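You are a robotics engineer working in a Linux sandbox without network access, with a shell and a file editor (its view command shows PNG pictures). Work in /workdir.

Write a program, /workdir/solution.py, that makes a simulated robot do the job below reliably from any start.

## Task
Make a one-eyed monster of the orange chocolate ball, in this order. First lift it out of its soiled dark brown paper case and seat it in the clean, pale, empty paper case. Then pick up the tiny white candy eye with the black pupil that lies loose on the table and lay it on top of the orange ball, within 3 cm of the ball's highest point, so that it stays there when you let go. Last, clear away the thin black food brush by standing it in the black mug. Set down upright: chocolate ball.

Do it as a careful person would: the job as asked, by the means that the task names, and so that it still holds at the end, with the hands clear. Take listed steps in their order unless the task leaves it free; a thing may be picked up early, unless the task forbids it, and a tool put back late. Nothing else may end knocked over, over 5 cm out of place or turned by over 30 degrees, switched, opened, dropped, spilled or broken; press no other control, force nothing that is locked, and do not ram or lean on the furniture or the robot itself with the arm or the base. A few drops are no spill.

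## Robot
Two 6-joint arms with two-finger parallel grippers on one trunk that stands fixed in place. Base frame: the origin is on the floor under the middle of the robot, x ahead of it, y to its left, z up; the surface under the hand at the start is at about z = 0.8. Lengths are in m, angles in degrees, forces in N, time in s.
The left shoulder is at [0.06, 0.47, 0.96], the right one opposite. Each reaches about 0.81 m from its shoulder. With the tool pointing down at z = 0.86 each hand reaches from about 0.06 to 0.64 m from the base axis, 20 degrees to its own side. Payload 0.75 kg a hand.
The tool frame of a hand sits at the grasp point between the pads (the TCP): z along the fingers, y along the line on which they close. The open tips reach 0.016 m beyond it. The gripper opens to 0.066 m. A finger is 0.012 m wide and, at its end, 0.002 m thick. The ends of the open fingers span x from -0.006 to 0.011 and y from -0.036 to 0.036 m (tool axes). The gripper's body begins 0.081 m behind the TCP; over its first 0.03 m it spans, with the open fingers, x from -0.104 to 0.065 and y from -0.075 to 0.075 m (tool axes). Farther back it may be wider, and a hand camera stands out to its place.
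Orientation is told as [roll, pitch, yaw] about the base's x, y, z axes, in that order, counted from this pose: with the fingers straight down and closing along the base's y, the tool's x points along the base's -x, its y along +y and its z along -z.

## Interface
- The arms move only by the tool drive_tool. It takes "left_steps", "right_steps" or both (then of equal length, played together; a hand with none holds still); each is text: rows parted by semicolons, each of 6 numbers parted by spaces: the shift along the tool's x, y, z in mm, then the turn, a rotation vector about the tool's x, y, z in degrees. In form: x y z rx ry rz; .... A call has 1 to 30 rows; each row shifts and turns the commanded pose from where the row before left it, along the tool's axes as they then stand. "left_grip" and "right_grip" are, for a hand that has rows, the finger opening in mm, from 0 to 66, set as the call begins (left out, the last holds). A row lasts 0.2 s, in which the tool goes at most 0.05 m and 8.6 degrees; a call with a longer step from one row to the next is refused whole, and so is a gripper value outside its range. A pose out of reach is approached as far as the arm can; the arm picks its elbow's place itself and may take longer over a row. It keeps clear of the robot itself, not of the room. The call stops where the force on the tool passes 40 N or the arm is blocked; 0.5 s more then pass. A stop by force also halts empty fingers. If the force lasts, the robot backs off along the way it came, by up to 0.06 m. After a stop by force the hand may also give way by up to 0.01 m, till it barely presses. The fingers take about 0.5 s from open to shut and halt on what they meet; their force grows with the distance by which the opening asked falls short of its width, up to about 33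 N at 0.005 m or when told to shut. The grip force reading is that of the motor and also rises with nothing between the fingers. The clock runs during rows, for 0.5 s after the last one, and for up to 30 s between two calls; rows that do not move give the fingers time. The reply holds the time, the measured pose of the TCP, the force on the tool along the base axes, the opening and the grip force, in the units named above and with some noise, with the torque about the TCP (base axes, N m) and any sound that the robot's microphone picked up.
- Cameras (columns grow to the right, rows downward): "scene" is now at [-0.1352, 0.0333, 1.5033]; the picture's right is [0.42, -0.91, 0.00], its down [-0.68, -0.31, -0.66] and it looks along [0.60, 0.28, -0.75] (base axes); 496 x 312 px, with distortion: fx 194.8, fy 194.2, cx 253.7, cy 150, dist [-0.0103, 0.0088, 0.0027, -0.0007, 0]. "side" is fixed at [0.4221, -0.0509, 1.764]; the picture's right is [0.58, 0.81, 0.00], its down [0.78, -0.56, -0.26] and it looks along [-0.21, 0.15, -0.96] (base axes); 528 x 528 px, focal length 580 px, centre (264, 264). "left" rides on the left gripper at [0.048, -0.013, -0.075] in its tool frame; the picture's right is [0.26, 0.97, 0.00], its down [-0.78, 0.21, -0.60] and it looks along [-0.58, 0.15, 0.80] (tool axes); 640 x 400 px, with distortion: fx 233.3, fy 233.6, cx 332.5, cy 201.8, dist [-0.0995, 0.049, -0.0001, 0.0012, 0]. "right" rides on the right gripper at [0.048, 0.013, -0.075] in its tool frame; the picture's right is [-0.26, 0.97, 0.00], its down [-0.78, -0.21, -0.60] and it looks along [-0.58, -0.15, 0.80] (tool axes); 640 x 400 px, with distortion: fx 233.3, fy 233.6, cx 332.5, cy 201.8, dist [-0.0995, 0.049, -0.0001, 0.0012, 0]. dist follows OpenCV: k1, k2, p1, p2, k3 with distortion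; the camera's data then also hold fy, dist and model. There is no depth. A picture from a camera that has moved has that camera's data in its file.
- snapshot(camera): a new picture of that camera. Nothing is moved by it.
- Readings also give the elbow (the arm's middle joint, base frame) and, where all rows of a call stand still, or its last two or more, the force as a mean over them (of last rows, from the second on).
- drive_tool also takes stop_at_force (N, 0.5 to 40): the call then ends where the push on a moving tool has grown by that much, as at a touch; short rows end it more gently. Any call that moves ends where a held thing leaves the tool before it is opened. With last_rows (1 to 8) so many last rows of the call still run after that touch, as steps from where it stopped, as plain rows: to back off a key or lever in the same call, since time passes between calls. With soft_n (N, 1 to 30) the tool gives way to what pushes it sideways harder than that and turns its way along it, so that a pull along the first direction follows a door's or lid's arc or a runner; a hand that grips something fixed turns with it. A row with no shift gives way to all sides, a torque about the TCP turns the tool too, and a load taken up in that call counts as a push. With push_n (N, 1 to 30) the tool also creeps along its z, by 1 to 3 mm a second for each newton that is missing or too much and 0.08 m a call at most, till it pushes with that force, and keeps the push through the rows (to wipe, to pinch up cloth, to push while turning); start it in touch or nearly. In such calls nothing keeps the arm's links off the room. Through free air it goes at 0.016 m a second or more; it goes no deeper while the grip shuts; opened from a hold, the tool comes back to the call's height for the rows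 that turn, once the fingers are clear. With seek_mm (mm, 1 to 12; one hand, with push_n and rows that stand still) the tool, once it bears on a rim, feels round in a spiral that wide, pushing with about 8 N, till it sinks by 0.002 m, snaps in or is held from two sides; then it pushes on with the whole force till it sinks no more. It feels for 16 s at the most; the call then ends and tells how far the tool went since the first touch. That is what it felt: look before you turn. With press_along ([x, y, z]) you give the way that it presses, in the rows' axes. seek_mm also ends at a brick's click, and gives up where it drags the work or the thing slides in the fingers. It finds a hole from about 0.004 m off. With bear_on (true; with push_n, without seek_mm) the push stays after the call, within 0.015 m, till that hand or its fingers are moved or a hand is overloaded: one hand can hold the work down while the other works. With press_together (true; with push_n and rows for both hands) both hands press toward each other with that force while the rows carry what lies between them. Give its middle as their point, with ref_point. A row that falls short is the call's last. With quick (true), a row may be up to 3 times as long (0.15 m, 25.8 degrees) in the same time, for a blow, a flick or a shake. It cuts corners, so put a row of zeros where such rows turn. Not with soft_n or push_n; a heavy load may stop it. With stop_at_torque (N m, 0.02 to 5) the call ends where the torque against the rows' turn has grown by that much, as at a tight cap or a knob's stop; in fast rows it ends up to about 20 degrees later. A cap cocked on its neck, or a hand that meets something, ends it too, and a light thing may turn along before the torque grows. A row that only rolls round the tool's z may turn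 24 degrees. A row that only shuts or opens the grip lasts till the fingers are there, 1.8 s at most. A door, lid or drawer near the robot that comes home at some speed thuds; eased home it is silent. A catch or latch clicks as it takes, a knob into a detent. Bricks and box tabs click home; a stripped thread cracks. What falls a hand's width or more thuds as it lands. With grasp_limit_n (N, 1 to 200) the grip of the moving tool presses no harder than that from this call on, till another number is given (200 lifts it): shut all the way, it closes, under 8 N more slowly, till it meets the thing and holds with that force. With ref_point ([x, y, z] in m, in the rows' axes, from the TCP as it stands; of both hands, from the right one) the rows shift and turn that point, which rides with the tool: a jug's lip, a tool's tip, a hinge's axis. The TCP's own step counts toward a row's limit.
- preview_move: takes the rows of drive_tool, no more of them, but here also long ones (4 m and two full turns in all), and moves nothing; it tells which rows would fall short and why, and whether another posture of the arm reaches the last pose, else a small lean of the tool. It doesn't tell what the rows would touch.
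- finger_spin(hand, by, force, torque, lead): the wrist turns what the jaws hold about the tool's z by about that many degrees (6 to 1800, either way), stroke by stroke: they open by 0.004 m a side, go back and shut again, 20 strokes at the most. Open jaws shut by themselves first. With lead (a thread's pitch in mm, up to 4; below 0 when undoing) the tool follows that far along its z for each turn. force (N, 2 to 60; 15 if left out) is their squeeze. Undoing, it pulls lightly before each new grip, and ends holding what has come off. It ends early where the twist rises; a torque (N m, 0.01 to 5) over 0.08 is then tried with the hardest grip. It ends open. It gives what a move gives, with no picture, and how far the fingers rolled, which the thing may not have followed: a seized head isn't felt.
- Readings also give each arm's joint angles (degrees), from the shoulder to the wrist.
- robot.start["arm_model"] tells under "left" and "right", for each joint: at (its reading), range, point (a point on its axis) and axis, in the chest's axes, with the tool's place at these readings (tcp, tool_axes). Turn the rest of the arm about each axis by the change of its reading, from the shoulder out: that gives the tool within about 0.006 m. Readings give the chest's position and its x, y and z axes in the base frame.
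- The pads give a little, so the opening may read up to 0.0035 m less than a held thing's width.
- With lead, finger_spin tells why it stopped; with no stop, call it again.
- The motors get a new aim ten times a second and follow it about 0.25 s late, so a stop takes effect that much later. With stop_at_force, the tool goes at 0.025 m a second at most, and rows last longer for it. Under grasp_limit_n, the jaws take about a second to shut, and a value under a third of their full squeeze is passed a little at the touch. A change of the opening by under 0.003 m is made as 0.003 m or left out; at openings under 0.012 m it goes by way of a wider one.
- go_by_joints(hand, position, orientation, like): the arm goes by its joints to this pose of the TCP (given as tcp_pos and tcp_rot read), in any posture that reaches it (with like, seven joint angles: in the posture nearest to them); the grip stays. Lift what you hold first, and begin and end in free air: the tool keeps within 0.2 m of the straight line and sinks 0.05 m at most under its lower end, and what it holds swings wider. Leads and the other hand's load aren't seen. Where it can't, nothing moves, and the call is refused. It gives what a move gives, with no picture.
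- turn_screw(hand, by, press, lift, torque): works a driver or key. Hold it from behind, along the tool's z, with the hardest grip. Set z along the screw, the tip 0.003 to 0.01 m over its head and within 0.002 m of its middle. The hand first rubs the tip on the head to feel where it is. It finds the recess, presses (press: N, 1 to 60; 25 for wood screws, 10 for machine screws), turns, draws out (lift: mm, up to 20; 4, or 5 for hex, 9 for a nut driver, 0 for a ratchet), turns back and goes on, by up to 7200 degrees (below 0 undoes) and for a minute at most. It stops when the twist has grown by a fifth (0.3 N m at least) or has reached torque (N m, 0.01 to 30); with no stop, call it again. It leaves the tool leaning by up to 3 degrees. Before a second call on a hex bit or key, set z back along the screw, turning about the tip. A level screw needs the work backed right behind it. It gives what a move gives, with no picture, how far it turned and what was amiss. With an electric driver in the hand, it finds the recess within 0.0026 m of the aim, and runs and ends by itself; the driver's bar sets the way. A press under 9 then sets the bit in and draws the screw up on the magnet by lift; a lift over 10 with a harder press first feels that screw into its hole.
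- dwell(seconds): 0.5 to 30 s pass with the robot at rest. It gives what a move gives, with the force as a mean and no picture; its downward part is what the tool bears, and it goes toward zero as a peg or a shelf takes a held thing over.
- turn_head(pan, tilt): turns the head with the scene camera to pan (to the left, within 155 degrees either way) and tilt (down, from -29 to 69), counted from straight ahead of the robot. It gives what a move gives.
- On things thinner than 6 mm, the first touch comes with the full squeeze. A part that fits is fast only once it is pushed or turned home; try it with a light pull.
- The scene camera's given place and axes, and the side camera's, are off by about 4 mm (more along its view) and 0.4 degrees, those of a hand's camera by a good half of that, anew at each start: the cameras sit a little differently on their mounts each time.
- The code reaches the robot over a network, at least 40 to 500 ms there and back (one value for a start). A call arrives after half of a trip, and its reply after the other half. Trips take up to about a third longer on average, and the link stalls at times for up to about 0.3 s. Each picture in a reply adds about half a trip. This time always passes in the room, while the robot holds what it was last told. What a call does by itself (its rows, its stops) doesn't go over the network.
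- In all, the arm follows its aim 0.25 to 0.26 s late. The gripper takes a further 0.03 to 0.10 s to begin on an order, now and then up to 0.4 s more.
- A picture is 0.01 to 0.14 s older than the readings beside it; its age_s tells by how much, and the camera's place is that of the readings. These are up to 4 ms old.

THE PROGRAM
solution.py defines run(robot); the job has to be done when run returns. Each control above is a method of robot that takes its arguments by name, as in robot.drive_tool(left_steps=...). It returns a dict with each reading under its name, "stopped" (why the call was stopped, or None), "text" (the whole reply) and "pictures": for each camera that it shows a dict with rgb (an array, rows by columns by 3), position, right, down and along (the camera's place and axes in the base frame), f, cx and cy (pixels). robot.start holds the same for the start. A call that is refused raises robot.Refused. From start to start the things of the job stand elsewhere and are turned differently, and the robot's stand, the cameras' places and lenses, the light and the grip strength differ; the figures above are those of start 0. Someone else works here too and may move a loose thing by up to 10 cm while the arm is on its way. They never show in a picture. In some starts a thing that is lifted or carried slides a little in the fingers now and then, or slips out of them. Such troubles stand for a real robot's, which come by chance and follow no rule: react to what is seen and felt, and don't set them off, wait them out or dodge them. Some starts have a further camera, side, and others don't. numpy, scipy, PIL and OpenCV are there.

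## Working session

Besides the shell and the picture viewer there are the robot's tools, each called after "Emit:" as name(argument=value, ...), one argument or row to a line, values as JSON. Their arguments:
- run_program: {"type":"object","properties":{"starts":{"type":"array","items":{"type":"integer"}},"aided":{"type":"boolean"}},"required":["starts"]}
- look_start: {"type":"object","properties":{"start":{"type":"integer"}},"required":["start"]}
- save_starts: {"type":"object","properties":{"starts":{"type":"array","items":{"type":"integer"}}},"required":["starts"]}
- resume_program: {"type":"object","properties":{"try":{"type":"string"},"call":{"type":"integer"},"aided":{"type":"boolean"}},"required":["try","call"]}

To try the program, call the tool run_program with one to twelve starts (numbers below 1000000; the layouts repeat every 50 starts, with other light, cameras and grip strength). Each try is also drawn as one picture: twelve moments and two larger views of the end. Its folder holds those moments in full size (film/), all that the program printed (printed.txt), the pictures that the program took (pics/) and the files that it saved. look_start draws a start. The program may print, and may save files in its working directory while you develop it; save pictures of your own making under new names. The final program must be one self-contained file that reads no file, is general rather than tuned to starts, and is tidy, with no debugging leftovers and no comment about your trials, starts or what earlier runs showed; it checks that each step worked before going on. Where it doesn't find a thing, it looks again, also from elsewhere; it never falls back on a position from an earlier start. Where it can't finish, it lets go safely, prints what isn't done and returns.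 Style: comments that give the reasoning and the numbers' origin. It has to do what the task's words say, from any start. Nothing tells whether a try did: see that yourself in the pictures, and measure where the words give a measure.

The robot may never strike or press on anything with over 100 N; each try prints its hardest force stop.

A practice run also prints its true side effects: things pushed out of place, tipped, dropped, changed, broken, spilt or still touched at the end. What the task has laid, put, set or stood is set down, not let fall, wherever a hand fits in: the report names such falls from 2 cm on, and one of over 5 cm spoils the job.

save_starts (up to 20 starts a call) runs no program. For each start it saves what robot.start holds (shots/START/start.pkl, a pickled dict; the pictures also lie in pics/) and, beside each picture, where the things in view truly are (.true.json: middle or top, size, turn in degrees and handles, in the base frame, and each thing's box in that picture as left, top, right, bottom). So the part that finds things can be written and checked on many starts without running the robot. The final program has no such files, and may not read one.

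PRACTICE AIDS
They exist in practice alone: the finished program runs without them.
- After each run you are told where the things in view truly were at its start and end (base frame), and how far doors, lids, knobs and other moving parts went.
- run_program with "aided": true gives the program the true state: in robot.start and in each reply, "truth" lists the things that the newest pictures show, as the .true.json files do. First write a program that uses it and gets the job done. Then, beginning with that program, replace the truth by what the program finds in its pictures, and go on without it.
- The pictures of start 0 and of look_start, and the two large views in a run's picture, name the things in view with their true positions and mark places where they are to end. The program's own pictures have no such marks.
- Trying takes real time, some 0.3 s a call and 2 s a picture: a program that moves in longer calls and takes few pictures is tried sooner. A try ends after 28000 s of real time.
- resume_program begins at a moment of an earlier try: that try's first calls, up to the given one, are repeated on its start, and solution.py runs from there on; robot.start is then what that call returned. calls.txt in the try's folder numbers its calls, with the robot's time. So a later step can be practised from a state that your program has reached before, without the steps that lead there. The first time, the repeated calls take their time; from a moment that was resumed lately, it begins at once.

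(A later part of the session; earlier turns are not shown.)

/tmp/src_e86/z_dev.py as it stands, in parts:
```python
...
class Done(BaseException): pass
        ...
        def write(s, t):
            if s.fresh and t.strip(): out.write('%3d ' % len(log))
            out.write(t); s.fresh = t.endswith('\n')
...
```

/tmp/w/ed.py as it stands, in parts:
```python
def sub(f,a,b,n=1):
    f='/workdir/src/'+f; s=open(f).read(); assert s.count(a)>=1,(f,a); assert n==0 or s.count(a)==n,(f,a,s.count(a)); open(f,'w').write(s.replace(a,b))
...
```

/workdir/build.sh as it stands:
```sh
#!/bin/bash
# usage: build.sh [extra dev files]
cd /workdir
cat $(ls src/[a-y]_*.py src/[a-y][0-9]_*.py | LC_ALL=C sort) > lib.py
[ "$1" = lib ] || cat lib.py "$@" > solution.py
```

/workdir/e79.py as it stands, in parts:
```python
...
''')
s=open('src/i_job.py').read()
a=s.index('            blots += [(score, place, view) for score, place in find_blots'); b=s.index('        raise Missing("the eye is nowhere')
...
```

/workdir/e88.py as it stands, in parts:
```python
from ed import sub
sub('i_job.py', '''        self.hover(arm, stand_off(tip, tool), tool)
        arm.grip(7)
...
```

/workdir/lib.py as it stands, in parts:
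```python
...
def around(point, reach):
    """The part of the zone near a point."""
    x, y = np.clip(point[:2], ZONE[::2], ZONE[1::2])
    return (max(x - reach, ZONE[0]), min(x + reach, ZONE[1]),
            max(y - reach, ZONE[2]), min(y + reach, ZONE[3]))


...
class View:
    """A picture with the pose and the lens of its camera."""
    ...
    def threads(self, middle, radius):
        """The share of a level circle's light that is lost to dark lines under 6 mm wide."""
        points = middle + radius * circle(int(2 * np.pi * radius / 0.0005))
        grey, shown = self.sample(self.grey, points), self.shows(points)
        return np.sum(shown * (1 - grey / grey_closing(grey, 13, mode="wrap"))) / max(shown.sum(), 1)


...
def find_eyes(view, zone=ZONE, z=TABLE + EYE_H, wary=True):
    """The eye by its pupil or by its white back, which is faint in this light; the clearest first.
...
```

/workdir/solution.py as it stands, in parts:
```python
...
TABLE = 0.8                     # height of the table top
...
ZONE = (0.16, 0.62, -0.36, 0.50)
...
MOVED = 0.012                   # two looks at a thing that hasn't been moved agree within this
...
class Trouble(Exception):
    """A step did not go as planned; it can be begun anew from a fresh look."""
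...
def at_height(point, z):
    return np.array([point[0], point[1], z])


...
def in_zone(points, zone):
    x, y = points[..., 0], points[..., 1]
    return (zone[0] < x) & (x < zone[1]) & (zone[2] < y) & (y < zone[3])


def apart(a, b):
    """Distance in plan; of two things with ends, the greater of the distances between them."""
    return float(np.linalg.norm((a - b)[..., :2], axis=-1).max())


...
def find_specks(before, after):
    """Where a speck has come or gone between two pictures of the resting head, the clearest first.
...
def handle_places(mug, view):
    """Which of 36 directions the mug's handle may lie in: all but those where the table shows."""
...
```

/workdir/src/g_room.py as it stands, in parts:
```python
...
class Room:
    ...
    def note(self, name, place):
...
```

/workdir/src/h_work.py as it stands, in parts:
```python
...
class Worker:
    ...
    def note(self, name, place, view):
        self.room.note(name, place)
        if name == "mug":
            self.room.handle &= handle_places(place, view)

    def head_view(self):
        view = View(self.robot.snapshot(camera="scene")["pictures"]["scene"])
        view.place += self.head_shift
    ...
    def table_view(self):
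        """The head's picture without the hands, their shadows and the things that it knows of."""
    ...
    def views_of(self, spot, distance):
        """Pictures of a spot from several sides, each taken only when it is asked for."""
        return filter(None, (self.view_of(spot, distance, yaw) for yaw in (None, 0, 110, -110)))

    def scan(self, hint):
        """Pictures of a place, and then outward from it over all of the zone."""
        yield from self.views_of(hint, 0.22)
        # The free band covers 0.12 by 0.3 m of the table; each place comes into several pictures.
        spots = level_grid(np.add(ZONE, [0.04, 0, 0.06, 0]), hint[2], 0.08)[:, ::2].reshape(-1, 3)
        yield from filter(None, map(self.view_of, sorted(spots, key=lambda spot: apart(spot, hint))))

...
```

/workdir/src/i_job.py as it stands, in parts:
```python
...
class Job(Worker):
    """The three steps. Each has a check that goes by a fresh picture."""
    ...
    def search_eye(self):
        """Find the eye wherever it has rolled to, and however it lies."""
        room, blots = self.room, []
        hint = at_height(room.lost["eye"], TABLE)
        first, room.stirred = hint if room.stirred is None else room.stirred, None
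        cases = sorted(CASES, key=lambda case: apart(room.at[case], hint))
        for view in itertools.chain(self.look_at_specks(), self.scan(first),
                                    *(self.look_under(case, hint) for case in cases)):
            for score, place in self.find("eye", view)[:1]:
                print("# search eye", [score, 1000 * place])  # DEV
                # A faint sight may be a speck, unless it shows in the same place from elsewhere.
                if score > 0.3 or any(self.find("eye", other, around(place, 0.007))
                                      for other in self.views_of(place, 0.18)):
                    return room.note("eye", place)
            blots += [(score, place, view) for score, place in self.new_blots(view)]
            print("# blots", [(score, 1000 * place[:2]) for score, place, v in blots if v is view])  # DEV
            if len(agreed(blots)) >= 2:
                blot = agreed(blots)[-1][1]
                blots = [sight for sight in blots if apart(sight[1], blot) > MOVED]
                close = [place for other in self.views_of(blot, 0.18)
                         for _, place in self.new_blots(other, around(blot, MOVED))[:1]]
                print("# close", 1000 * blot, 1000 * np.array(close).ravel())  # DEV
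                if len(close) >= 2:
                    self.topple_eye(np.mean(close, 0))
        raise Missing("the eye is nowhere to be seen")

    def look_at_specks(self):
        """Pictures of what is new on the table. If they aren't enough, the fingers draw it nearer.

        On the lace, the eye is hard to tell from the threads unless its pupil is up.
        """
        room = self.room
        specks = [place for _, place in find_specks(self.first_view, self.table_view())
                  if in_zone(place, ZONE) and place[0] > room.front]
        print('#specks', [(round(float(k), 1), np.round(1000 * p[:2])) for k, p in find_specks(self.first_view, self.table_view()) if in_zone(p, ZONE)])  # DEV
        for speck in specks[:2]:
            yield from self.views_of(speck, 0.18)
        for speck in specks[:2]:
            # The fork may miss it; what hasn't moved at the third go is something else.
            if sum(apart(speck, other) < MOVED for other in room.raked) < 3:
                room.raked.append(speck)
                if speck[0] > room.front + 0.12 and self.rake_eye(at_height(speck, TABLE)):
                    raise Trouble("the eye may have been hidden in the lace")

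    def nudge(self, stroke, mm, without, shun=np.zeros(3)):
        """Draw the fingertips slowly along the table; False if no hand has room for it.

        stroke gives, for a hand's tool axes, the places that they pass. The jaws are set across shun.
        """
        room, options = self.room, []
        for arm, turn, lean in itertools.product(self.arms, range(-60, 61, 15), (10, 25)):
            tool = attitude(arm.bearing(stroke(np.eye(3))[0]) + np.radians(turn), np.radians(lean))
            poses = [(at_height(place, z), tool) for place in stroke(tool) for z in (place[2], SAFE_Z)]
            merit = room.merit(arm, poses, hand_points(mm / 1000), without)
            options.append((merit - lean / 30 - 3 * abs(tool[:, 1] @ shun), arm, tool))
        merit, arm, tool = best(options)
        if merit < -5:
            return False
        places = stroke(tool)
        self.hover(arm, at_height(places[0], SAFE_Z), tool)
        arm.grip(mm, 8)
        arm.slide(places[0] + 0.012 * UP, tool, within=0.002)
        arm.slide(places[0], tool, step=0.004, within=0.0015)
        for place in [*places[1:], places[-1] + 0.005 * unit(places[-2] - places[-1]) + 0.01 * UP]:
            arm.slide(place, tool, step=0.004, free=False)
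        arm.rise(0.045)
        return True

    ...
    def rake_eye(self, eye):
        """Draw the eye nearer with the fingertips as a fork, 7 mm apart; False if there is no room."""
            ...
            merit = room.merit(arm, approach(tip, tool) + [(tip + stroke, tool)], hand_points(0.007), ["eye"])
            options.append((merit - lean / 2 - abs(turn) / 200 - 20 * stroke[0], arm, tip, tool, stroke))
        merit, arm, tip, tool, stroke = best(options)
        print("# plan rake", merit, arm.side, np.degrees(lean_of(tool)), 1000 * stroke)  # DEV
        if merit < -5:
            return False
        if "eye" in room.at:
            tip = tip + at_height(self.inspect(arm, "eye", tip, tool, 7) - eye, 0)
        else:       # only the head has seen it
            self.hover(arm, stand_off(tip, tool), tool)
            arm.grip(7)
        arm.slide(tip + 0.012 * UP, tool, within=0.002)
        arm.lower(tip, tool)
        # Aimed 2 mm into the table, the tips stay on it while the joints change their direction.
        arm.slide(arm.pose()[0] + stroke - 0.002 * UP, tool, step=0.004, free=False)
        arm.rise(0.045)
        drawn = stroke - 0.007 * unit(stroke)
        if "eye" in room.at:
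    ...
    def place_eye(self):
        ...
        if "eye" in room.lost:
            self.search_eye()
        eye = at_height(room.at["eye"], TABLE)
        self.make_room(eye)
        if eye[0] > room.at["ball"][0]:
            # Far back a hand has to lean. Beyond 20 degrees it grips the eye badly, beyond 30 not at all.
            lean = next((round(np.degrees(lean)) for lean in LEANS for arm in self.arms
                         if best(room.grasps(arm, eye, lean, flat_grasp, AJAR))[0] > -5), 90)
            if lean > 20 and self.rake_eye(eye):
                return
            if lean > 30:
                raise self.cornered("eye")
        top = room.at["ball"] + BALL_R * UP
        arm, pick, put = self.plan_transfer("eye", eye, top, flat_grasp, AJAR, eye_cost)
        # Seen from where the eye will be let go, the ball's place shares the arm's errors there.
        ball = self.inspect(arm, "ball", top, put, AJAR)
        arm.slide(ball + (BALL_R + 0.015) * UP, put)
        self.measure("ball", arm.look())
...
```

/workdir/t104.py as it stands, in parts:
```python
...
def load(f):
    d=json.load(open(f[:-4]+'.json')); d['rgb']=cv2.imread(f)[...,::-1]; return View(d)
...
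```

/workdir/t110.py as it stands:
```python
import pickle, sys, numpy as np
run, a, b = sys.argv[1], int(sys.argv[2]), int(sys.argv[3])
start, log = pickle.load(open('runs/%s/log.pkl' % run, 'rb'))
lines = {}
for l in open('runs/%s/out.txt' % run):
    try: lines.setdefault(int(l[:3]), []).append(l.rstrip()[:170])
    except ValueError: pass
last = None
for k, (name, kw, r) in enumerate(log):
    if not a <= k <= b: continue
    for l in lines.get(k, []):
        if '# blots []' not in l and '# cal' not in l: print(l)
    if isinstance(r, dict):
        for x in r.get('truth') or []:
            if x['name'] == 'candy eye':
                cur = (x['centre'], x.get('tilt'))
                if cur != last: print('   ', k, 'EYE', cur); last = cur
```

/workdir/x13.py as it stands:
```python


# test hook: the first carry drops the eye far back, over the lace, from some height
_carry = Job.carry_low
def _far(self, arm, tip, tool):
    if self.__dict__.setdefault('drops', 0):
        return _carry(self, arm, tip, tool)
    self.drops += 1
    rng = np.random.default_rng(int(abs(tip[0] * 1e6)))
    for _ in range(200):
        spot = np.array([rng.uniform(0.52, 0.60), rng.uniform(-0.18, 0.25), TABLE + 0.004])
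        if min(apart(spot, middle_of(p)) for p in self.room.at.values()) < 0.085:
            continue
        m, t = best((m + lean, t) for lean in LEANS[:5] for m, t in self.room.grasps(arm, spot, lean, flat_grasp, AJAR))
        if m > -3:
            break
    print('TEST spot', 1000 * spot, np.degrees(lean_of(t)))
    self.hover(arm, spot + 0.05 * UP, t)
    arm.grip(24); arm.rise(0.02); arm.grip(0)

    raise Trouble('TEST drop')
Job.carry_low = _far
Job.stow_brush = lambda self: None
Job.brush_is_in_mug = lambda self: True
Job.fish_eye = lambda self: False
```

```bash
cd /workdir && sed -n 188,272p src/h_work.py; sed -n 60,118p src/h_work.py; grep -n "^MOVED" src/*.py; sed -n 1,50p src/g_room.py
```

```text
    def measure(self, name, view):
        """Note where a view shows a thing that should be in it. If it has moved, plans are void."""
        before, place = self.room.at[name], self.sight(name, view)
        if place is None:
            raise self.room.lose(name)
        self.note(name, place, view)
        if apart(place, before) > MOVED:
            raise Trouble("the %s has moved" % name)
        return place

    def watch_mug(self):
        """The mug is tall enough to be in a hand's way, so the head checks on it where it can."""
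        view, mug = self.head_view(), self.room.at["mug"]
        place, contrast = self.sight("mug", view), mug_contrast(view, mug)
        print("# mug contrast", contrast)  # DEV
        # In place its foot has a contrast of 0.7 or more, 40 mm off one of 0.5 or less.
        if contrast < 0.55 or (place is not None and 2 * MOVED < apart(place, mug) and not contrast > 0.7):
            self.room.note("mug", mug if place is None else place)
            raise self.room.lose("mug")

    def view_of(self, spot, distance=0.25, yaw=None):
        """A picture with a spot in the band that the fingers leave free, 7 degrees off their line.

        It is taken from about that yaw, else from the side of a shoulder; None if no hand can.
        """
        options = []
        for arm, lean, turn in itertools.product(self.arms, (10, 25, 40), (0, -30, 30)):
            facing = arm.bearing(spot) if yaw is None else np.radians(yaw)
            tool = attitude(facing + np.radians(turn), np.radians(lean))
            tip = spot - tool @ (distance * SIGHT + arm.lens_place)
            merit = self.room.merit(arm, [(tip, tool)], hand_points(arm.opening))
            options.append((merit - lean / 100 - abs(turn) / 500 - apart(tip, arm.pose()[0]) / 3,
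                            arm, tip, tool))
        merit, arm, tip, tool = best(options)
        if merit > -5:
            with contextlib.suppress(Trouble):
                self.hover(arm, tip, tool)
                return arm.look()
        return None

    def views_of(self, spot, distance):
        """Pictures of a spot from several sides, each taken only when it is asked for."""
        return filter(None, (self.view_of(spot, distance, yaw) for yaw in (None, 0, 110, -110)))

    def scan(self, hint):
        """Pictures of a place, and then outward from it over all of the zone."""
        yield from self.views_of(hint, 0.22)
        # The free band covers 0.12 by 0.3 m of the table; each place comes into several pictures.
        spots = level_grid(np.add(ZONE, [0.04, 0, 0.06, 0]), hint[2], 0.08)[:, ::2].reshape(-1, 3)
        yield from filter(None, map(self.view_of, sorted(spots, key=lambda spot: apart(spot, hint))))

    def search(self, name):
        for view in self.scan(at_height(self.room.lost[name], MUG_Z if name == "mug" else TABLE)):
            for _, place in self.find(name, view):
                print("# search", name, _, 1000 * place.ravel())  # DEV
                return self.note(name, place, view)
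        raise Missing("the %s is nowhere to be seen" % name)

    # ------------------------------------------------------------ holding

    def pick_up(self, arm, name, newtons, widths, load):
        """Shut the open jaws on a thing; load is its outline, from the tips in tool axes."""
        mm = arm.mm
        arm.grip(0, newtons)
        if arm.opening > widths[1]:     # their friction on the table may have stalled them
            arm.grip(0, newtons + 12)
        print("# grip", name, arm.opening, arm.squeeze)  # DEV
        if not widths[0] < arm.opening < widths[1]:
            arm.grip(mm)
            arm.rise(0.045)
            raise self.room.lose(name)
        self.hold = Hold(arm, name, self.room.at.pop(name), *arm.pose(), arm.opening, mm)
        arm.load = load

    def still_held(self):
        return self.hold.arm.opening > 0.6 * self.hold.width

    def check_hold(self):
        if not self.still_held():
            raise Trouble("the %s has slipped out" % self.hold.name)

    def ball_in_hand(self, view):
        """Where a hand's picture shows the ball between the fingers, in tool axes; else None."""
        tip, tool = view.arm.pose()
        way, share = fit_ball(view, tip - 0.005 * tool[:, 2] - view.place)

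        if gap(goal) < -0.005 - self.room.daring:
            raise Trouble("there is no room for the %s hand" % arm.side)
        # Off the table, and out of a case or the mug, the only way is up. The ball goes up by 50 mm,
        # so that it still clears the rims if it slides down in the fingers.
        lift, with_ball = [arm.q], self.hold is not None and self.hold[:2] == (arm, "ball")
        for floor in (TABLE + (0.072 if with_ball else 0.018), TABLE + 0.06, SAFE_Z):
            while len(lift) < 16 and (gap(lift[-1]) < 0 or arm.pose(lift[-1])[0][2] < floor):
                lift.append(arm.upward(0.01 * len(lift))[-1])
            start = lift[-1]
            between, pace = np.linspace(start, goal, 7), 0.035
            # A ball that slips out rolls on as the hand went, so it is carried straight and slowly.
            if with_ball:
                pace = 0.016
                with contextlib.suppress(Trouble):
                    between = [start] + arm.line(*arm.pose(goal), 0.02, start)
            enough = min(0.02, gap(start), gap(goal)) - 0.002
            # A load is kept low, so that a slip is a short fall; else the way leads over anything.
            lowest = min(arm.pose(start)[0][2], arm.pose(goal)[0][2]) if self.hold else SAFE_Z
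            for height in np.arange(lowest, 1.2, 0.012):
                marks = np.array([start] + [arm.raised(q, height) for q in between] + [goal])
                gone = np.r_[0, np.cumsum(np.abs(np.diff(marks, axis=0) * LEVERS).max(1))]
                stops = np.linspace(0, gone[-1], int(gone[-1] / pace) + 2)[1:]
                path = np.column_stack([np.interp(stops, gone, joint) for joint in marks.T])
                if all(arm.leeway(q) > -np.radians(3.5) and gap(q) >= enough for q in path):
                    return arm.follow(lift[1:] + list(path))
        raise Trouble("the %s arm finds no free way" % arm.side)

    def park(self, arm):
        if not parked(arm):
            self.travel(arm, posture(arm, *PARK))

    def hands_are_clear(self):
        return not self.hold and all(map(parked, self.arms))

    def hover(self, arm, tip, tool):
        """Bring one hand to a pose in free air, with the other out of its way."""
        self.park(self.arms[arm is self.arms[0]])
        goal = arm.joints(tip, tool)
        if goal is None:
            raise Trouble("the %s arm doesn't reach" % arm.side)
        self.travel(arm, goal)

    # ------------------------------------------------------------ looking

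    def survey(self):
        """Calibrate on a round of pictures of the table, and find the things in them."""
        room, views = self.room, []
        for arm in self.arms:
            arm.jump(posture(arm, *PARK))
        for arm in self.arms:
            own = []
            for pose in SURVEY:
                self.travel(arm, posture(arm, *pose))
                own.append(arm.look())
            self.park(arm)
            calibrate_mount(arm, own)
            views += own
        calibrate_joints(self.arms, views)
src/b_const.py:28:MOVED = 0.012                   # two looks at a thing that hasn't been moved agree within this
# ---------------------------------------------------------------- keeping clear

def hand_points(opening):
    """Points on the gripper's skin, from its tips in tool axes, at most 25 mm apart."""
    fingers = finger_corners(opening, (0.0, 0.006, 0.013, 0.022, 0.035, 0.055, 0.08)).reshape(-1, 3)
    # The body's stated box, continued back to the wrist, and the camera that stands out from it.
    box = itertools.product(np.linspace(-0.104, 0.065, 8), np.linspace(-0.075, 0.075, 7),
                            (-0.081, -0.105, -0.13, -0.155))
    camera = itertools.product((0.048, 0.065), (-0.035, 0.0, 0.035), (-0.068,))
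    return np.vstack([fingers, np.array(list(box) + list(camera)) - TIP])


def stand_off(tip, tool):
    """Where a hand waits and looks before it goes to tip: drawn back till it is above the mug."""
    return tip - tool[:, 2] * max(0.07, (SAFE_Z - tip[2]) / -tool[2, 2])


def approach(tip, tool):
    """The poses that a grasp passes through: on the way in, at the thing, and lifting it."""
    far = stand_off(tip, tool)
    return [(place, tool) for place in (far, (far + tip) / 2, tip, tip + 0.045 * UP)]


class Room:
    """Where the things were last seen, and how near a hand comes to them."""

    # Each thing as upright posts under its noted place: their radius, and a padding all round.
    SHAPES = {"ball": (0, BALL_R), "soiled case": (CASE_R + 0.001, 0), "mug": (MUG_R, 0),
              "clean case": (CASE_R + 0.001, 0), "eye": (EYE_R, 0), "brush": (0, 0.004),
              "standing brush": (0.065, 0)}

    def __init__(self):
        self.at = {}                        # by name: a middle, or the two ends of the brush
        self.lost = {}                      # by name: where to begin the search
        self.front = ZONE[0]                # x of the table's front edge
        self.seat = None                    # the case that the ball sits in, or "table", if known
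        self.foot = -UP                     # the way that the ball's foot faces, as far as is known
        self.upright = True                 # false from a fall until the ball is set upright again
        self.knots = []                     # the dark blots that the table had from the start
        self.raked = []                     # the specks that have been taken for the eye
        self.stirred = None                 # where the eye may just have been pushed to
        self.pushed = {name: np.zeros(3) for name in CASES}     # the way that the hands have shifted each
        self.fished = False                 # whether the eye has been sought under the ball
        self.whim = 0.0                     # chance in the merits, so that a retry goes another way
        self.daring = 0.0                   # how much of the margins a plan may use up
        self.dice = np.random.default_rng(0)
        self.handle = np.ones(36, bool)     # the directions in which the mug's handle may lie

    def note(self, name, place):
        if name == "mug" and (name not in self.at or apart(place, self.at[name]) > MOVED):
```

```bash
cd /workdir && cat > t111.py <<'EOF'
import pickle, sys, glob, numpy as np
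from lib import *
np.set_printoptions(precision=2, suppress=True, linewidth=220)
for run in sorted(glob.glob('runs/074_start*')):
    start, log = pickle.load(open(run + '/log.pkl', 'rb'))
    out = {}
    eye = None
    for k, (name, kw, r) in enumerate(log):
        if not isinstance(r, dict): continue
        for x in r.get('truth') or []:
            if x['name'] == 'candy eye': eye = np.array(x['centre'])
        if name == 'snapshot' and kw['camera'] != 'scene' and eye is not None and eye[2] < 0.806:
            v = View(r['pictures'][kw['camera']])
            if np.linalg.norm(v.place - eye) > 0.3: continue
            s = find_eyes(v, around(eye, 0.015), wary=False)[:1]
            if s and s[0][0] > 0.3:
                out.setdefault(tuple(np.round(eye[:2] * 100).astype(int).tolist()), []).append(round(float(v.threads(s[0][1], 0.012)), 2))
    print(run, {k: v[:8] for k, v in out.items()})
EOF
./build.sh lib; timeout 300 python t111.py
```

```text
runs/074_start12 {(34, 2): [0.01, 0.01, 0.01], (55, 10): [0.14, 0.12, 0.1, 0.12, 0.11, 0.13, 0.12, 0.21]}
runs/074_start17 {(28, -12): [0.01, 0.01, 0.02, 0.04], (57, -11): [0.07, 0.04], (53, -11): [0.12, 0.13, 0.09, 0.14, 0.15]}
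runs/074_start2 {(36, -8): [0.01, 0.01, 0.02, 0.03], (54, 12): [0.04, 0.04, 0.04, 0.03, 0.04, 0.02, 0.03, 0.06]}
runs/074_start22 {(36, -12): [0.01, 0.01, 0.03], (57, -18): [0.21, 0.17], (53, -18): [0.01, 0.01, 0.05]}
runs/074_start27 {(36, -15): [0.01, 0.01, 0.01, 0.02, 0.03], (56, -10): [0.1, 0.11, 0.11], (55, -10): [0.13, 0.13]}
runs/074_start32 {(28, -2): [0.01, 0.01], (55, 12): [0.17, 0.1, 0.13, 0.15, 0.18, 0.16, 0.17, 0.07], (56, 12): [0.14], (58, 12): [0.13, 0.13, 0.15, 0.12, 0.14, 0.14, 0.13, 0.1]}
runs/074_start37 {(26, 1): [0.01, 0.01], (30, -4): [0.01, 0.01, 0.0, 0.01, 0.01, 0.01, 0.03, 0.04], (54, 9): [0.13, 0.09]}
runs/074_start7 {(28, 0): [0.01, 0.02, 0.03, 0.03], (54, 9): [0.17, 0.08, 0.11, 0.15, 0.23, 0.18], (55, 9): [0.1]}
```

```bash
cd /workdir && cat > e89.py <<'EOF'
from ed import sub
sub('g_room.py', '''        self.raked = []                     # the specks that have been taken for the eye
''', '''        self.snag = None                    # where the eye was last seen on the lace, or is suspected there
        self.combed = 0                     # how often the fingers have gone over such a place blindly
''')
sub('h_work.py', '''            self.room.handle &= handle_places(place, view)
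''', '''            self.room.handle &= handle_places(place, view)
        if name == "eye":       # lace takes a tenth of the light or more, the wood's grain up to 0.05
            self.room.snag = place if view.threads(place, 0.012) > 0.07 else None
''')
sub('i_job.py', '''        for view in itertools.chain(self.look_at_specks(), self.scan(first),
''', '''        for view in itertools.chain(self.look_at_specks(first), self.scan(first),
''')
sub('i_job.py', '''                    return room.note("eye", place)
            blots +=''', '''                    return self.note("eye", place, view)
            blots +=''')
s = open('src/i_job.py').read()
a, b = s.index('    def look_at_specks(self):'), s.index('    def nudge(self')
s = s[:a] + '''    def look_at_specks(self, first):
        """Pictures of what is new on the table. If they aren't enough, the fingers comb the lace.

        On the lace, the eye is hard to tell from the threads unless its pupil is up.
        """
        room = self.room
        if room.snag is not None:
            # The fingers may have shifted the lace, which makes specks, too.
            specks = [first, room.snag]
        else:
            specks = [place for _, place in find_specks(self.first_view, self.table_view())
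                      if in_zone(place, ZONE) and place[0] > room.front]
            print('#specks', [(round(float(k), 1), np.round(1000 * p[:2])) for k, p in find_specks(self.first_view, self.table_view()) if in_zone(p, ZONE)])  # DEV
            if specks and specks[0][0] > room.at["ball"][0]:
                room.snag = specks[0]
        for speck in specks[:2]:
            yield from self.views_of(speck, 0.18)
        # The fork may miss the eye, or not draw it clear of the hem, so it has a second go.
        if room.snag is not None and room.combed < 2 and self.rake_eye(at_height(room.snag, TABLE)):
            room.combed += 1
            raise Trouble("the eye may have been hidden in the lace")

''' + s[b:]
open('src/i_job.py', 'w').write(s)
sub('i_job.py', '''            if lean > 20 and self.rake_eye(eye):
''', '''            # The lace comes between the pads and the eye, and they push it under the hem.
            snagged = room.snag is not None and apart(room.snag, eye) < MOVED
            if (lean > 20 or snagged) and self.rake_eye(eye):
''')
sub('i_job.py', '''        else:       # only the head has seen it
''', '''        else:       # the hand's camera doesn't tell it from the lace
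''')
EOF
python e89.py && ./build.sh src/z_dev.py x13.py && python -c "import ast;ast.parse(open('solution.py').read())" && cat >> solution.py <<'EOF'

_achieve = Job.achieve
Job.achieve = lambda self, step, check, needs=(), attempts=9: _achieve(self, step, check, needs, min(attempts, 9))
Job.scan = lambda self, hint: self.views_of(hint, 0.22)
Job.look_under = lambda *a: iter(())
EOF
```

```text
(no output)
```

Emit:
run_program(
  starts=[7,12,32,37,17,3,8],
  aided=true,
)

```text
start 7: the program ran to its end; ended at 341 s after 155 calls; force stops 0; side effects: none; picture: runs/075_start7/film.png
truly, at the start (base frame, m): chocolate bomb middle [0.43, -0.09, 0.833], turned -90.0 degrees; paper case middle [0.395, 0.032, 0.814], turned -3.0 degrees; candy eye middle [0.281, 0.002, 0.802], turned 89.0 degrees; food brush middle [0.269, 0.118, 0.803], turned 59.0 degrees; mug middle [0.424, 0.298, 0.847], turned -175.0 degrees; soiled paper case middle [0.43, -0.09, 0.814], turned -90.0 degrees
truly, at the end (base frame, m): chocolate bomb middle [0.394, 0.031, 0.833], turned -79.0 degrees; paper case middle [0.395, 0.032, 0.814], turned -3.0 degrees; candy eye middle [0.394, 0.031, 0.867], turned 160.0 degrees; food brush middle [0.269, 0.118, 0.803], turned 59.0 degrees; mug middle [0.424, 0.298, 0.847], turned -175.0 degrees; round piping nozzle middle [0.522, -0.394, 0.814], turned -4.0 degrees; round-tip piping bag middle [0.519, -0.488, 0.82]; soiled paper case middle [0.43, -0.09, 0.814], turned -90.0 degrees; remote off button middle [0.566, 0.57, 0.815], slid to -0.0 (shut 0.0, open 0.002); grass piping nozzle middle [0.601, -0.394, 0.814], turned -177.0 degrees; candle remote middle [0.58, 0.57, 0.807], turned -90.0 degrees;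 grass-tip piping bag middle [0.602, -0.488, 0.821]; right table drawer middle [0.471, -0.27, 0.683], slid to 0.0 (shut 0.0, open 0.36); left table drawer middle [0.471, 0.37, 0.683], slid to 0.0 (shut 0.0, open 0.36); sponge middle [0.545, 0.72, 0.816]
truly, parts that move: right table drawer slides from 0 (shut) to 360 (open) mm: 0 at the start, 0 to 0 on the way, 0 at the end; remote off button slides from 0 (shut) to 2 (open) mm: -0 at the start, -0 to -0 on the way, -0 at the end; remote on button slides from 0 (shut) to 2 (open) mm: -0 at the start, -0 to -0 on the way, -0 at the end; left table drawer slides from 0 (shut) to 360 (open) mm: 0 at the start, 0 to 0 on the way, 0 at the end; string lights switch slides from -12 (shut) to 0 (open) mm: -0 at the start, -0 to -0 on the way, -0 at the end
 81 TEST spot [522.08 137.8  804.  ] 29.999999999999996
 85 Trouble: TEST drop
111 Trouble: the eye may have been hidden in the lace
154 All done.

start 12: the program ran to its end; ended at 342 s after 156 calls; force stops 0; side effects: none; picture: runs/075_start12/film.png
truly, at the start (base frame, m): chocolate bomb middle [0.48, -0.09, 0.833], turned -90.0 degrees; paper case middle [0.469, 0.039, 0.814], turned 131.0 degrees; food brush middle [0.325, 0.119, 0.803], turned -102.0 degrees; mug middle [0.454, 0.261, 0.847], turned -37.0 degrees; soiled paper case middle [0.48, -0.09, 0.814], turned -90.0 degrees
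truly, at the end (base frame, m): chocolate bomb middle [0.471, 0.041, 0.833], turned -81.0 degrees; paper case middle [0.469, 0.039, 0.814], turned 131.0 degrees; candy eye middle [0.471, 0.042, 0.867], turned 169.0 degrees; food brush middle [0.325, 0.119, 0.803], turned -102.0 degrees; mug middle [0.454, 0.261, 0.847], turned -37.0 degrees; round piping nozzle middle [0.572, -0.394, 0.814], turned -4.0 degrees; round-tip piping bag middle [0.569, -0.488, 0.82]; soiled paper case middle [0.48, -0.09, 0.814], turned -90.0 degrees; remote off button middle [0.616, 0.57, 0.815], slid to -0.0 (shut 0.0, open 0.002); grass piping nozzle middle [0.651, -0.394, 0.814], turned -177.0 degrees; candle remote middle [0.63, 0.57, 0.807], turned -90.0 degrees; right table drawer middle [0.521, -0.27, 0.683], slid to 0.0 (shut 0.0, open 0.36); grass-tip piping bag middle [0.652, -0.488, 0.821]
truly, parts that move: right table drawer slides from 0 (shut) to 360 (open) mm: 0 at the start, 0 to 0 on the way, 0 at the end; remote off button slides from 0 (shut) to 2 (open) mm: -0 at the start, -0 to -0 on the way, -0 at the end; remote on button slides from 0 (shut) to 2 (open) mm: -0 at the start, -0 to -0 on the way, -0 at the end; left table drawer slides from 0 (shut) to 360 (open) mm: 0 at the start, 0 to 0 on the way, 0 at the end; string lights switch slides from -12 (shut) to 0 (open) mm: -0 at the start, -0 to -0 on the way, -0 at the end
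 84 TEST spot [548.48 159.9  804.  ] 25.0
 88 Trouble: TEST drop
155 All done.

start 32: the program ran to its end; ended at 264 s after 144 calls; force stops 0; side effects: none; picture: runs/075_start32/film.png
truly, at the start (base frame, m): chocolate bomb middle [0.43, -0.09, 0.833], turned -90.0 degrees; paper case middle [0.406, 0.058, 0.814], turned 107.0 degrees; candy eye middle [0.282, -0.023, 0.802], turned 103.0 degrees; food brush middle [0.324, 0.165, 0.803], turned 161.0 degrees; mug middle [0.414, 0.301, 0.847], turned -78.0 degrees; soiled paper case middle [0.43, -0.09, 0.814], turned -90.0 degrees; left eye of the bomb middle [0.655, 0.06, 0.866], turned -79.0 degrees
truly, at the end (base frame, m): chocolate bomb middle [0.406, 0.059, 0.833], turned -79.0 degrees; paper case middle [0.406, 0.058, 0.814], turned 107.0 degrees; candy eye middle [0.408, 0.06, 0.867], turned 104.0 degrees; food brush middle [0.324, 0.165, 0.803], turned 161.0 degrees; mug middle [0.414, 0.301, 0.847], turned -78.0 degrees; round piping nozzle middle [0.522, -0.394, 0.814], turned -4.0 degrees; round-tip piping bag middle [0.519, -0.488, 0.82]; soiled paper case middle [0.43, -0.09, 0.814], turned -90.0 degrees; grass piping nozzle middle [0.601, -0.394, 0.814], turned -177.0 degrees; candle remote middle [0.58, 0.57, 0.807], turned -90.0 degrees; grass-tip piping bag middle [0.602, -0.488, 0.821]; right table drawer middle [0.471, -0.27, 0.683], slid to 0.0 (shut 0.0, open 0.36); left table drawer middle [0.471, 0.37, 0.683], slid to 0.0 (shut 0.0, open 0.36); sponge middle [0.545, 0.72, 0.816]
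truly, parts that move: right table drawer slides from 0 (shut) to 360 (open) mm: 0 at the start, 0 to 0 on the way, 0 at the end; left table drawer slides from 0 (shut) to 360 (open) mm: 0 at the start, 0 to 0 on the way, 0 at the end; remote off button slides from 0 (shut) to 2 (open) mm: -0 at the start, -0 to -0 on the way, -0 at the end; remote on button slides from 0 (shut) to 2 (open) mm: -0 at the start, -0 to -0 on the way, -0 at the end; string lights switch slides from -12 (shut) to 0 (open) mm: -0 at the start, -0 to -0 on the way, -0 at the end
 83 TEST spot [560.96 144.62 804.  ] 29.999999999999996
 87 Trouble: TEST drop
143 All done.

start 37: the program ran to its end; ended at 319 s after 188 calls; force stops 0; side effects: none; picture: runs/075_start37/film.png
truly, at the start (base frame, m): chocolate bomb middle [0.43, -0.04, 0.833], turned -90.0 degrees; paper case middle [0.417, 0.065, 0.814], turned 156.0 degrees; candy eye middle [0.262, 0.007, 0.802], turned -105.0 degrees; food brush middle [0.267, 0.141, 0.803], turned -66.0 degrees; mug middle [0.414, 0.206, 0.847], turned 166.0 degrees; soiled paper case middle [0.43, -0.04, 0.814], turned -90.0 degrees; left eye of the bomb middle [0.655, 0.11, 0.866], turned -79.0 degrees; chocolate bomb with eyes middle [0.661, 0.103, 0.833], turned -90.0 degrees; paper case of the bomb with eyes middle [0.662, 0.1, 0.815], turned -70.0 degrees; skeleton hand ornament middle [0.648, 0.268, 0.821], turned -90.0 degrees
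truly, at the end (base frame, m): chocolate bomb middle [0.416, 0.065, 0.833], turned -64.0 degrees; paper case middle [0.417, 0.065, 0.814], turned 156.0 degrees; candy eye middle [0.415, 0.066, 0.867], turned -128.0 degrees; food brush middle [0.267, 0.141, 0.803], turned -66.0 degrees; mug middle [0.414, 0.206, 0.847], turned 166.0 degrees; round piping nozzle middle [0.522, -0.344, 0.814], turned -4.0 degrees; round-tip piping bag middle [0.519, -0.438, 0.82]; grass piping nozzle middle [0.601, -0.344, 0.814], turned -177.0 degrees; grass-tip piping bag middle [0.602, -0.438, 0.821]; remote off button middle [0.566, 0.62, 0.815], slid to -0.0 (shut 0.0, open 0.002); candle remote middle [0.58, 0.62, 0.807], turned -90.0 degrees; soiled paper case middle [0.43, -0.04, 0.814], turned -90.0 degrees; left table drawer middle [0.471, 0.42, 0.683], slid to 0.0 (shut 0.0, open 0.36); remote on button middle [0.601, 0.62, 0.815], slid to -0.0 (shut 0.0, open 0.002); right table drawer middle [0.471, -0.22, 0.683], slid to 0.0 (shut 0.0, open 0.36)
truly, parts that move: right table drawer slides from 0 (shut) to 360 (open) mm: 0 at the start, 0 to 0 on the way, 0 at the end; remote off button slides from 0 (shut) to 2 (open) mm: -0 at the start, -0 to -0 on the way, -0 at the end; left table drawer slides from 0 (shut) to 360 (open) mm: 0 at the start, 0 to 0 on the way, 0 at the end; remote on button slides from 0 (shut) to 2 (open) mm: -0 at the start, -0 to -0 on the way, -0 at the end
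 85 Trouble: the eye isn't where it was
126 TEST spot [556.63  47.75 804.  ] 29.999999999999996
130 Trouble: TEST drop
187 All done.

start 17: the program ran to its end; ended at 311 s after 176 calls; force stops 0; side effects: none; picture: runs/075_start17/film.png
truly, at the start (base frame, m): chocolate bomb middle [0.43, -0.14, 0.833], turned -90.0 degrees; paper case middle [0.42, 0.016, 0.814], turned -109.0 degrees; candy eye middle [0.275, -0.122, 0.802], turned -118.0 degrees; food brush middle [0.273, 0.024, 0.803], turned 94.0 degrees; mug middle [0.382, 0.179, 0.847], turned 129.0 degrees; soiled paper case middle [0.43, -0.14, 0.814], turned -90.0 degrees; right eye of the bomb middle [0.663, -0.007, 0.866], turned -116.0 degrees; left eye of the bomb middle [0.655, 0.01, 0.866], turned -79.0 degrees; round piping nozzle middle [0.522, -0.444, 0.814], turned -4.0 degrees; short flameless candle middle [0.698, -0.238, 0.875], turned -50.0 degrees
truly, at the end (base frame, m): chocolate bomb middle [0.419, 0.015, 0.833], turned -78.0 degrees; paper case middle [0.42, 0.016, 0.814], turned -109.0 degrees; candy eye middle [0.417, 0.018, 0.867], turned -129.0 degrees; food brush middle [0.273, 0.024, 0.803], turned 94.0 degrees; mug middle [0.382, 0.179, 0.847], turned 129.0 degrees; round piping nozzle middle [0.522, -0.444, 0.814], turned -4.0 degrees; soiled paper case middle [0.43, -0.14, 0.814], turned -90.0 degrees; remote off button middle [0.566, 0.52, 0.815], slid to -0.0 (shut 0.0, open 0.002); round-tip piping bag middle [0.519, -0.538, 0.82]; candle remote middle [0.58, 0.52, 0.807], turned -90.0 degrees; remote on button middle [0.601, 0.52, 0.815], slid to -0.0 (shut 0.0, open 0.002); grass piping nozzle middle [0.601, -0.444, 0.814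], turned -177.0 degrees; sponge middle [0.545, 0.67, 0.816]; right table drawer middle [0.471, -0.32, 0.683], slid to 0.0 (shut 0.0, open 0.36); grass-tip piping bag middle [0.602, -0.538, 0.821]; left table drawer middle [0.471, 0.32, 0.683], slid to 0.0 (shut 0.0, open 0.36)
truly, parts that move: right table drawer slides from 0 (shut) to 360 (open) mm: 0 at the start, 0 to 0 on the way, 0 at the end; left table drawer slides from 0 (shut) to 360 (open) mm: 0 at the start, 0 to 0 on the way, 0 at the end; remote off button slides from 0 (shut) to 2 (open) mm: -0 at the start, -0 to -0 on the way, -0 at the end; dial turns from 0 (shut) to 355 (open) degrees: 0 at the start, 0 to 0 on the way, 0 at the end; remote on button slides from 0 (shut) to 2 (open) mm: -0 at the start, -0 to -0 on the way, -0 at the end; string lights switch slides from -12 (shut) to 0 (open) mm: -0 at the start, -0 to -0 on the way, -0 at the end
 83 Trouble: the eye isn't where it was
109 TEST spot [ 567.6 -106.6  804. ] 29.999999999999996
113 Trouble: TEST drop
175 All done.

start 3: the program ran to its end; ended at 228 s after 119 calls; force stops 0; side effects: none; picture: runs/075_start3/film.png
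truly, at the start (base frame, m): chocolate bomb middle [0.43, -0.09, 0.833], turned -90.0 degrees; paper case middle [0.397, 0.07, 0.814], turned 30.0 degrees; candy eye middle [0.249, -0.105, 0.802], turned -56.0 degrees; food brush middle [0.318, 0.017, 0.803], turned -85.0 degrees; mug middle [0.38, 0.238, 0.847], turned -156.0 degrees; soiled paper case middle [0.43, -0.09, 0.814], turned -90.0 degrees; skeleton hand ornament middle [0.648, 0.218, 0.821], turned -90.0 degrees; chocolate bomb with eyes middle [0.661, 0.053, 0.833], turned -90.0 degrees
truly, at the end (base frame, m): chocolate bomb middle [0.397, 0.07, 0.833], turned -78.0 degrees; paper case middle [0.397, 0.07, 0.814], turned 30.0 degrees; candy eye middle [0.007, -0.19, 0.051], turned 128.0 degrees; food brush middle [0.318, 0.017, 0.803], turned -85.0 degrees; mug middle [0.38, 0.238, 0.847], turned -156.0 degrees; round piping nozzle middle [0.522, -0.394, 0.814], turned -4.0 degrees; round-tip piping bag middle [0.519, -0.488, 0.82]; soiled paper case middle [0.43, -0.09, 0.814], turned -90.0 degrees; candle remote middle [0.58, 0.57, 0.807], turned -90.0 degrees; grass piping nozzle middle [0.601, -0.394, 0.814], turned -177.0 degrees; grass-tip piping bag middle [0.602, -0.488, 0.821]; left table drawer middle [0.471, 0.37, 0.683], slid to 0.0 (shut 0.0, open 0.36); right table drawer middle [0.471, -0.27, 0.683], slid to 0.0 (shut 0.0, open 0.36); sponge middle [0.545, 0.72, 0.816]
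truly, parts that move: right table drawer slides from 0 (shut) to 360 (open) mm: 0 at the start, 0 to 0 on the way, 0 at the end; left table drawer slides from 0 (shut) to 360 (open) mm: 0 at the start, 0 to 0 on the way, 0 at the end; remote off button slides from 0 (shut) to 2 (open) mm: -0 at the start, -0 to -0 on the way, -0 at the end; remote on button slides from 0 (shut) to 2 (open) mm: -0 at the start, -0 to -0 on the way, -0 at the end; string lights switch slides from -12 (shut) to 0 (open) mm: -0 at the start, -0 to -0 on the way, -0 at the end
 97 TEST spot [520.86 172.54 804.  ] 29.999999999999996
 98 Trouble: the left arm was stopped: stopped in row 6 (left hand): the held thing left the tool; the commanded pose is now the measured one
114 Giving up: the eye is nowhere to be seen
118 Not done: laying the eye on the ball; standing the brush in the mug

start 8: the program ran to its end; ended at 427 s after 232 calls; force stops 0; side effects: none; picture: runs/075_start8/film.png
truly, at the start (base frame, m): chocolate bomb middle [0.43, -0.14, 0.833], turned -90.0 degrees; paper case middle [0.397, -0.017, 0.814], turned -96.0 degrees; candy eye middle [0.299, -0.144, 0.802], turned 12.0 degrees; food brush middle [0.287, -0.022, 0.803], turned -106.0 degrees; mug middle [0.403, 0.171, 0.847], turned -98.0 degrees; soiled paper case middle [0.43, -0.14, 0.814], turned -90.0 degrees; round piping nozzle middle [0.522, -0.444, 0.814], turned -4.0 degrees; short flameless candle middle [0.698, -0.238, 0.875], turned -50.0 degrees; right table drawer middle [0.471, -0.32, 0.683], slid to 0.0 (shut 0.0, open 0.36); grass piping nozzle middle [0.601, -0.444, 0.814], turned -177.0 degrees; round-tip piping bag middle [0.519, -0.538, 0.82]; right eye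 of the bomb middle [0.663, -0.007, 0.866], turned -116.0 degrees; left eye of the bomb middle [0.655, 0.01, 0.866], turned -79.0 degrees
truly, at the end (base frame, m): chocolate bomb middle [0.396, -0.019, 0.833], turned -78.0 degrees; paper case middle [0.397, -0.017, 0.814], turned -96.0 degrees; candy eye middle [0.396, -0.019, 0.867], turned -99.0 degrees; food brush middle [0.287, -0.022, 0.803], turned -106.0 degrees; mug middle [0.403, 0.171, 0.847], turned -98.0 degrees; round piping nozzle middle [0.522, -0.444, 0.814], turned -4.0 degrees; soiled paper case middle [0.43, -0.14, 0.814], turned -90.0 degrees; round-tip piping bag middle [0.519, -0.538, 0.82]; candle remote middle [0.58, 0.52, 0.807], turned -90.0 degrees; grass piping nozzle middle [0.601, -0.444, 0.814], turned -177.0 degrees; sponge middle [0.545, 0.67, 0.816]; right table drawer middle [0.471, -0.32, 0.683], slid to 0.0 (shut 0.0, open 0.36); grass-tip piping bag middle [0.602, -0.538, 0.821]; left table drawer middle [0.471, 0.32, 0.683], slid to 0.0 (shut 0.0, open 0.36)
truly, parts that move: right table drawer slides from 0 (shut) to 360 (open) mm: 0 at the start, 0 to 0 on the way, 0 at the end; remote on button slides from 0 (shut) to 2 (open) mm: -0 at the start, -0 to -0 on the way, -0 at the end; left table drawer slides from 0 (shut) to 360 (open) mm: 0 at the start, 0 to 0 on the way, 0 at the end; remote off button slides from 0 (shut) to 2 (open) mm: -0 at the start, -0 to -0 on the way, -0 at the end; dial turns from 0 (shut) to 355 (open) degrees: 0 at the start, 0 to 0 on the way, 0 at the end; string lights switch slides from -12 (shut) to 0 (open) mm: -0 at the start, -0 to -0 on the way, -0 at the end
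 82 TEST spot [556.79 -24.53 804.  ] 29.999999999999996
 86 Trouble: TEST drop
166 Trouble: the eye isn't where it was
231 All done.
```

```bash
cd /workdir; python t110.py 075_start17 74 110 | grep -v "sight\|contrast"; echo; python t110.py 075_start37 78 126 | grep -v "sight\|contrast"; echo; python t110.py 075_start8 86 200 | grep -v "sight\|contrast\|touch"; echo;  python t110.py 075_start7 84 135 | grep -v "sight\|contrast\|touch"
```

```text
    74 EYE ([0.313, -0.155, 0.802], 0)
 77 # touch [ 0.4  -0.88  1.01] 0.0
 78 # touch [ 0.53 -0.86  0.9 ] 1.8947010266013846
 80 # eye miss [ 0.01  0.96 -0.  ] 800.9039297915438 [[], [], [0.6]]
 81 # grip eye 0.0 17.3
 83 Trouble: the eye isn't where it was
 88 #specks [(9.7, array([ 315., -158.]))]
 90 # search eye [np.float64(0.47034116864204406), array([ 314.51, -155.81,  804.  ])]
 90 # plan eye right 14.999999999999998 0.7912674747585271 20 5
103 # touch [0.68 0.61 1.88] 0.0
104 # touch [0.8  0.71 1.26] 1.386822629892202
105 # touch [0.92 0.73 1.17] 3.2893474562332123
107 # eye miss [ 1.86  0.34 -0.5 ] 801.262947712722 [[0.62], [0.62], [0.62]]
    107 EYE ([0.314, -0.155, 0.802], 1)
109 # grip eye 0.0095 11.3
109 TEST spot [ 567.6 -106.6  804. ] 29.999999999999996
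    109 EYE ([0.561, -0.104, 0.85], 14)
    110 EYE ([0.561, -0.105, 0.802], 0)

    78 EYE ([0.32, -0.048, 0.802], 0)
 79 # touch [-0.45  1.2   0.97] 0.0
 80 # touch [-0.34  1.1   0.86] 1.8984054950876832
 82 # eye miss [-0.79 -0.18  0.14] 800.8645992139832 [[], [], [0.44]]
 83 # grip eye 0.0 21.9
 85 Trouble: the eye isn't where it was
 90 #specks [(5.7, array([324., -47.]))]
 92 # search eye [np.float64(0.5205813956260681), array([321.49, -47.13, 804.  ])]
 92 # plan eye left 10.0 0.8952802448803387 10 0
109 # touch [ 1.06 -2.07  4.46] 0.0
110 # touch [ 1.48 -2.5   3.06] 0.0
111 # touch [ 1.47 -2.57  1.36] 0.0
112 # touch [ 1.57 -2.67  1.37] 2.0
113 # touch [ 1.58 -2.79  1.27] 3.9065183481283814
115 # eye miss [ 3.76 -0.43 -0.66] 801.3704774116576 [[0.42], [0.48], [0.49]]
120 # touch [-0.68 -0.25  2.08] 0.0
121 # touch [-0.87 -0.35 -0.01] 0.0
122 # touch [-0.87 -0.35 -0.21] 1.8033827564298814
124 # eye miss [ 0.06  1.02 -0.01] 801.0642035881084 [[0.44], [0.42], [0.48], [0.5]]
    124 EYE ([0.322, -0.047, 0.802], 0)
126 # grip eye 0.0096 4.3
126 TEST spot [556.63  47.75 804.  ] 29.999999999999996
    126 EYE ([0.553, 0.051, 0.855], 20)

 86 Trouble: TEST drop
    86 EYE ([0.553, -0.027, 0.802], 0)
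 94 #specks [(6.0, array([555., -29.]))]
 96 # search eye [np.float32(0.33271754), array([553.5, -25.5, 804. ])]
 96 # plan rake 0.2679222313802057 left 44.999999999999986 [-14.3  20.5  -0. ]
    105 EYE ([0.554, -0.027, 0.802], 0)
    106 EYE ([0.555, -0.028, 0.802], 0)
    109 EYE ([0.545, -0.011, 0.802], 0)
    110 EYE ([0.544, -0.01, 0.802], 0)
111 # plan rake 0.6905895514496592 left 35.0 [-28.69  40.95  -0.  ]
    117 EYE ([0.545, -0.011, 0.802], 0)
    122 EYE ([0.521, 0.025, 0.802], 0)
124 # plan eye left 20.0 0.7915587308973479 20 0
    136 EYE ([0.522, 0.025, 0.802], 0)
    137 EYE ([0.522, 0.024, 0.802], 0)
    138 EYE ([0.523, 0.024, 0.802], 0)
142 # eye miss [ 3.62 -0.74 -1.32] 803.7876919754175 [[0.43], [0.57], [0.44]]
    142 EYE ([0.522, 0.024, 0.802], 0)
    150 EYE ([0.522, 0.025, 0.802], 0)
152 # eye miss [ 2.34  0.19 -0.85] 804.0446266707017 [[0.5], [0.43], [0.58], [0.45]]
    159 EYE ([0.522, 0.024, 0.802], 0)
162 # eye miss [ 0.87 -0.6  -0.32] 803.9540882782727 [[0.48], [0.5], [0.48], [0.57], [0.43]]
    162 EYE ([0.524, 0.024, 0.802], 0)
164 # grip eye 0.007 8.3
    164 EYE ([0.526, 0.029, 0.802], 0)
    165 EYE ([0.527, 0.028, 0.802], 0)
166 Trouble: the eye isn't where it was
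171 # search eye [np.float32(0.5356377), array([527.5,  27. , 804. ])]
171 # plan rake 1.1731049190966365 left 29.999999999999996 [-14.89  20.08  -0.  ]
    182 EYE ([0.52, 0.04, 0.802], 0)
184 # plan eye left 20.0 1.114234219590075 20 0
    200 EYE ([0.52, 0.039, 0.802], 0)

    84 EYE ([0.52, 0.142, 0.805], 40)
 85 Trouble: TEST drop
 93 #specks [(10.0, array([524., 139.]))]
101 # plan rake 1.7145319607230325 left 14.999999999999998 [-49.77   4.77  -0.  ]
    106 EYE ([0.521, 0.141, 0.805], 35)
    107 EYE ([0.522, 0.141, 0.805], 35)
    109 EYE ([0.484, 0.147, 0.802], 3)
    110 EYE ([0.483, 0.148, 0.802], 0)
111 Trouble: the eye may have been hidden in the lace
116 # search eye [np.float64(0.45882733702659606), array([480.16, 142.02, 804.  ])]
116 # plan eye left 10.0 0.9738676583350114 10 0
135 # eye miss [ 1.33 -0.19 -0.23] 801.3160451540685 [[0.39], [0.41], [0.59]]
    135 EYE ([0.483, 0.149, 0.802], 0)
```

```bash
cd /workdir && for r in runs/075_start*; do grep -h "# head\|# found ball" $r/out.txt | cut -c1-120 | tr '\n' ' '; echo; done; sed -n 119,137p src/h_work.py
```

```text
 34 # found ball [483.06 -96.56 833.  ]  35 # head [  2.18 -12.83   0.     2.99 -11.6    0.     3.   -11.     0.  ] 0.28400000000000014 
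 34 # found ball [ 430.55 -142.61  833.  ]  35 # head [ 4.33 -2.3   0.    3.   -3.    0.  ] 0.2280000000000001 
 34 # found ball [431.96 -85.32 833.  ]  35 # head [ -6.76  -5.08   0.   -15.34  -6.09   0.   -12.    -5.     0.  ] 0.2400000000000001 
 34 # found ball [435.9  -92.25 833.  ]  35 # head [  9.53 -11.64   0.    12.    -8.     0.  ] 0.2260000000000001 
 34 # found ball [431.72 -39.95 833.  ]  35 # head [17.35 -1.77  0.   16.21 -0.08  0.   17.   -1.    0.  ] 0.21800000000000008 
 34 # found ball [425.63 -94.07 833.  ]  35 # head [ -8.19 -12.67   0.    -8.59 -12.43   0.    -4.   -11.     0.  ] 0.2360000000000001 
 34 # found ball [ 430.36 -140.59  833.  ]  35 # head [ 3.98 -8.57  0.    1.81 -8.76  0.    2.   -7.    0.  ] 0.2300000000000001 
        self.robot.turn_head(pan=5, tilt=52)
        head = self.head_view()
        room.front, room.seat = table_front(head), "soiled case"
        for name in FINDERS:
            room.lost[name] = np.array([0.36, MIRROR_Y, TABLE])
            sights = [(*sight, view) for view in views for sight in self.find(name, view)]
            for _, place, view in agreed(sights):
                self.note(name, place, view)
            print("# found", name, 1000 * room.at.get(name, UP).ravel())  # DEV
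        room.knots = [place for view in views for _, place in self.new_blots(view)
                      if apart(place, room.at.get("eye", UP)) > MOVED]
        shifts = [room.at[name] - place for name in ("ball", "clean case", "mug") if name in room.at
                  for _, place in self.find(name, head, around(room.at[name], 0.03))[:1]]
        self.head_shift = np.median(shifts, 0) * [1, 1, 0] if shifts else np.zeros(3)
        self.first_view = self.table_view()
        print("# head", 1000 * np.array(shifts).ravel(), room.front)  # DEV

    def find(self, name, view, zone=ZONE):
        """A finder's sights, less those beyond the table's edge and those on other things."""
```

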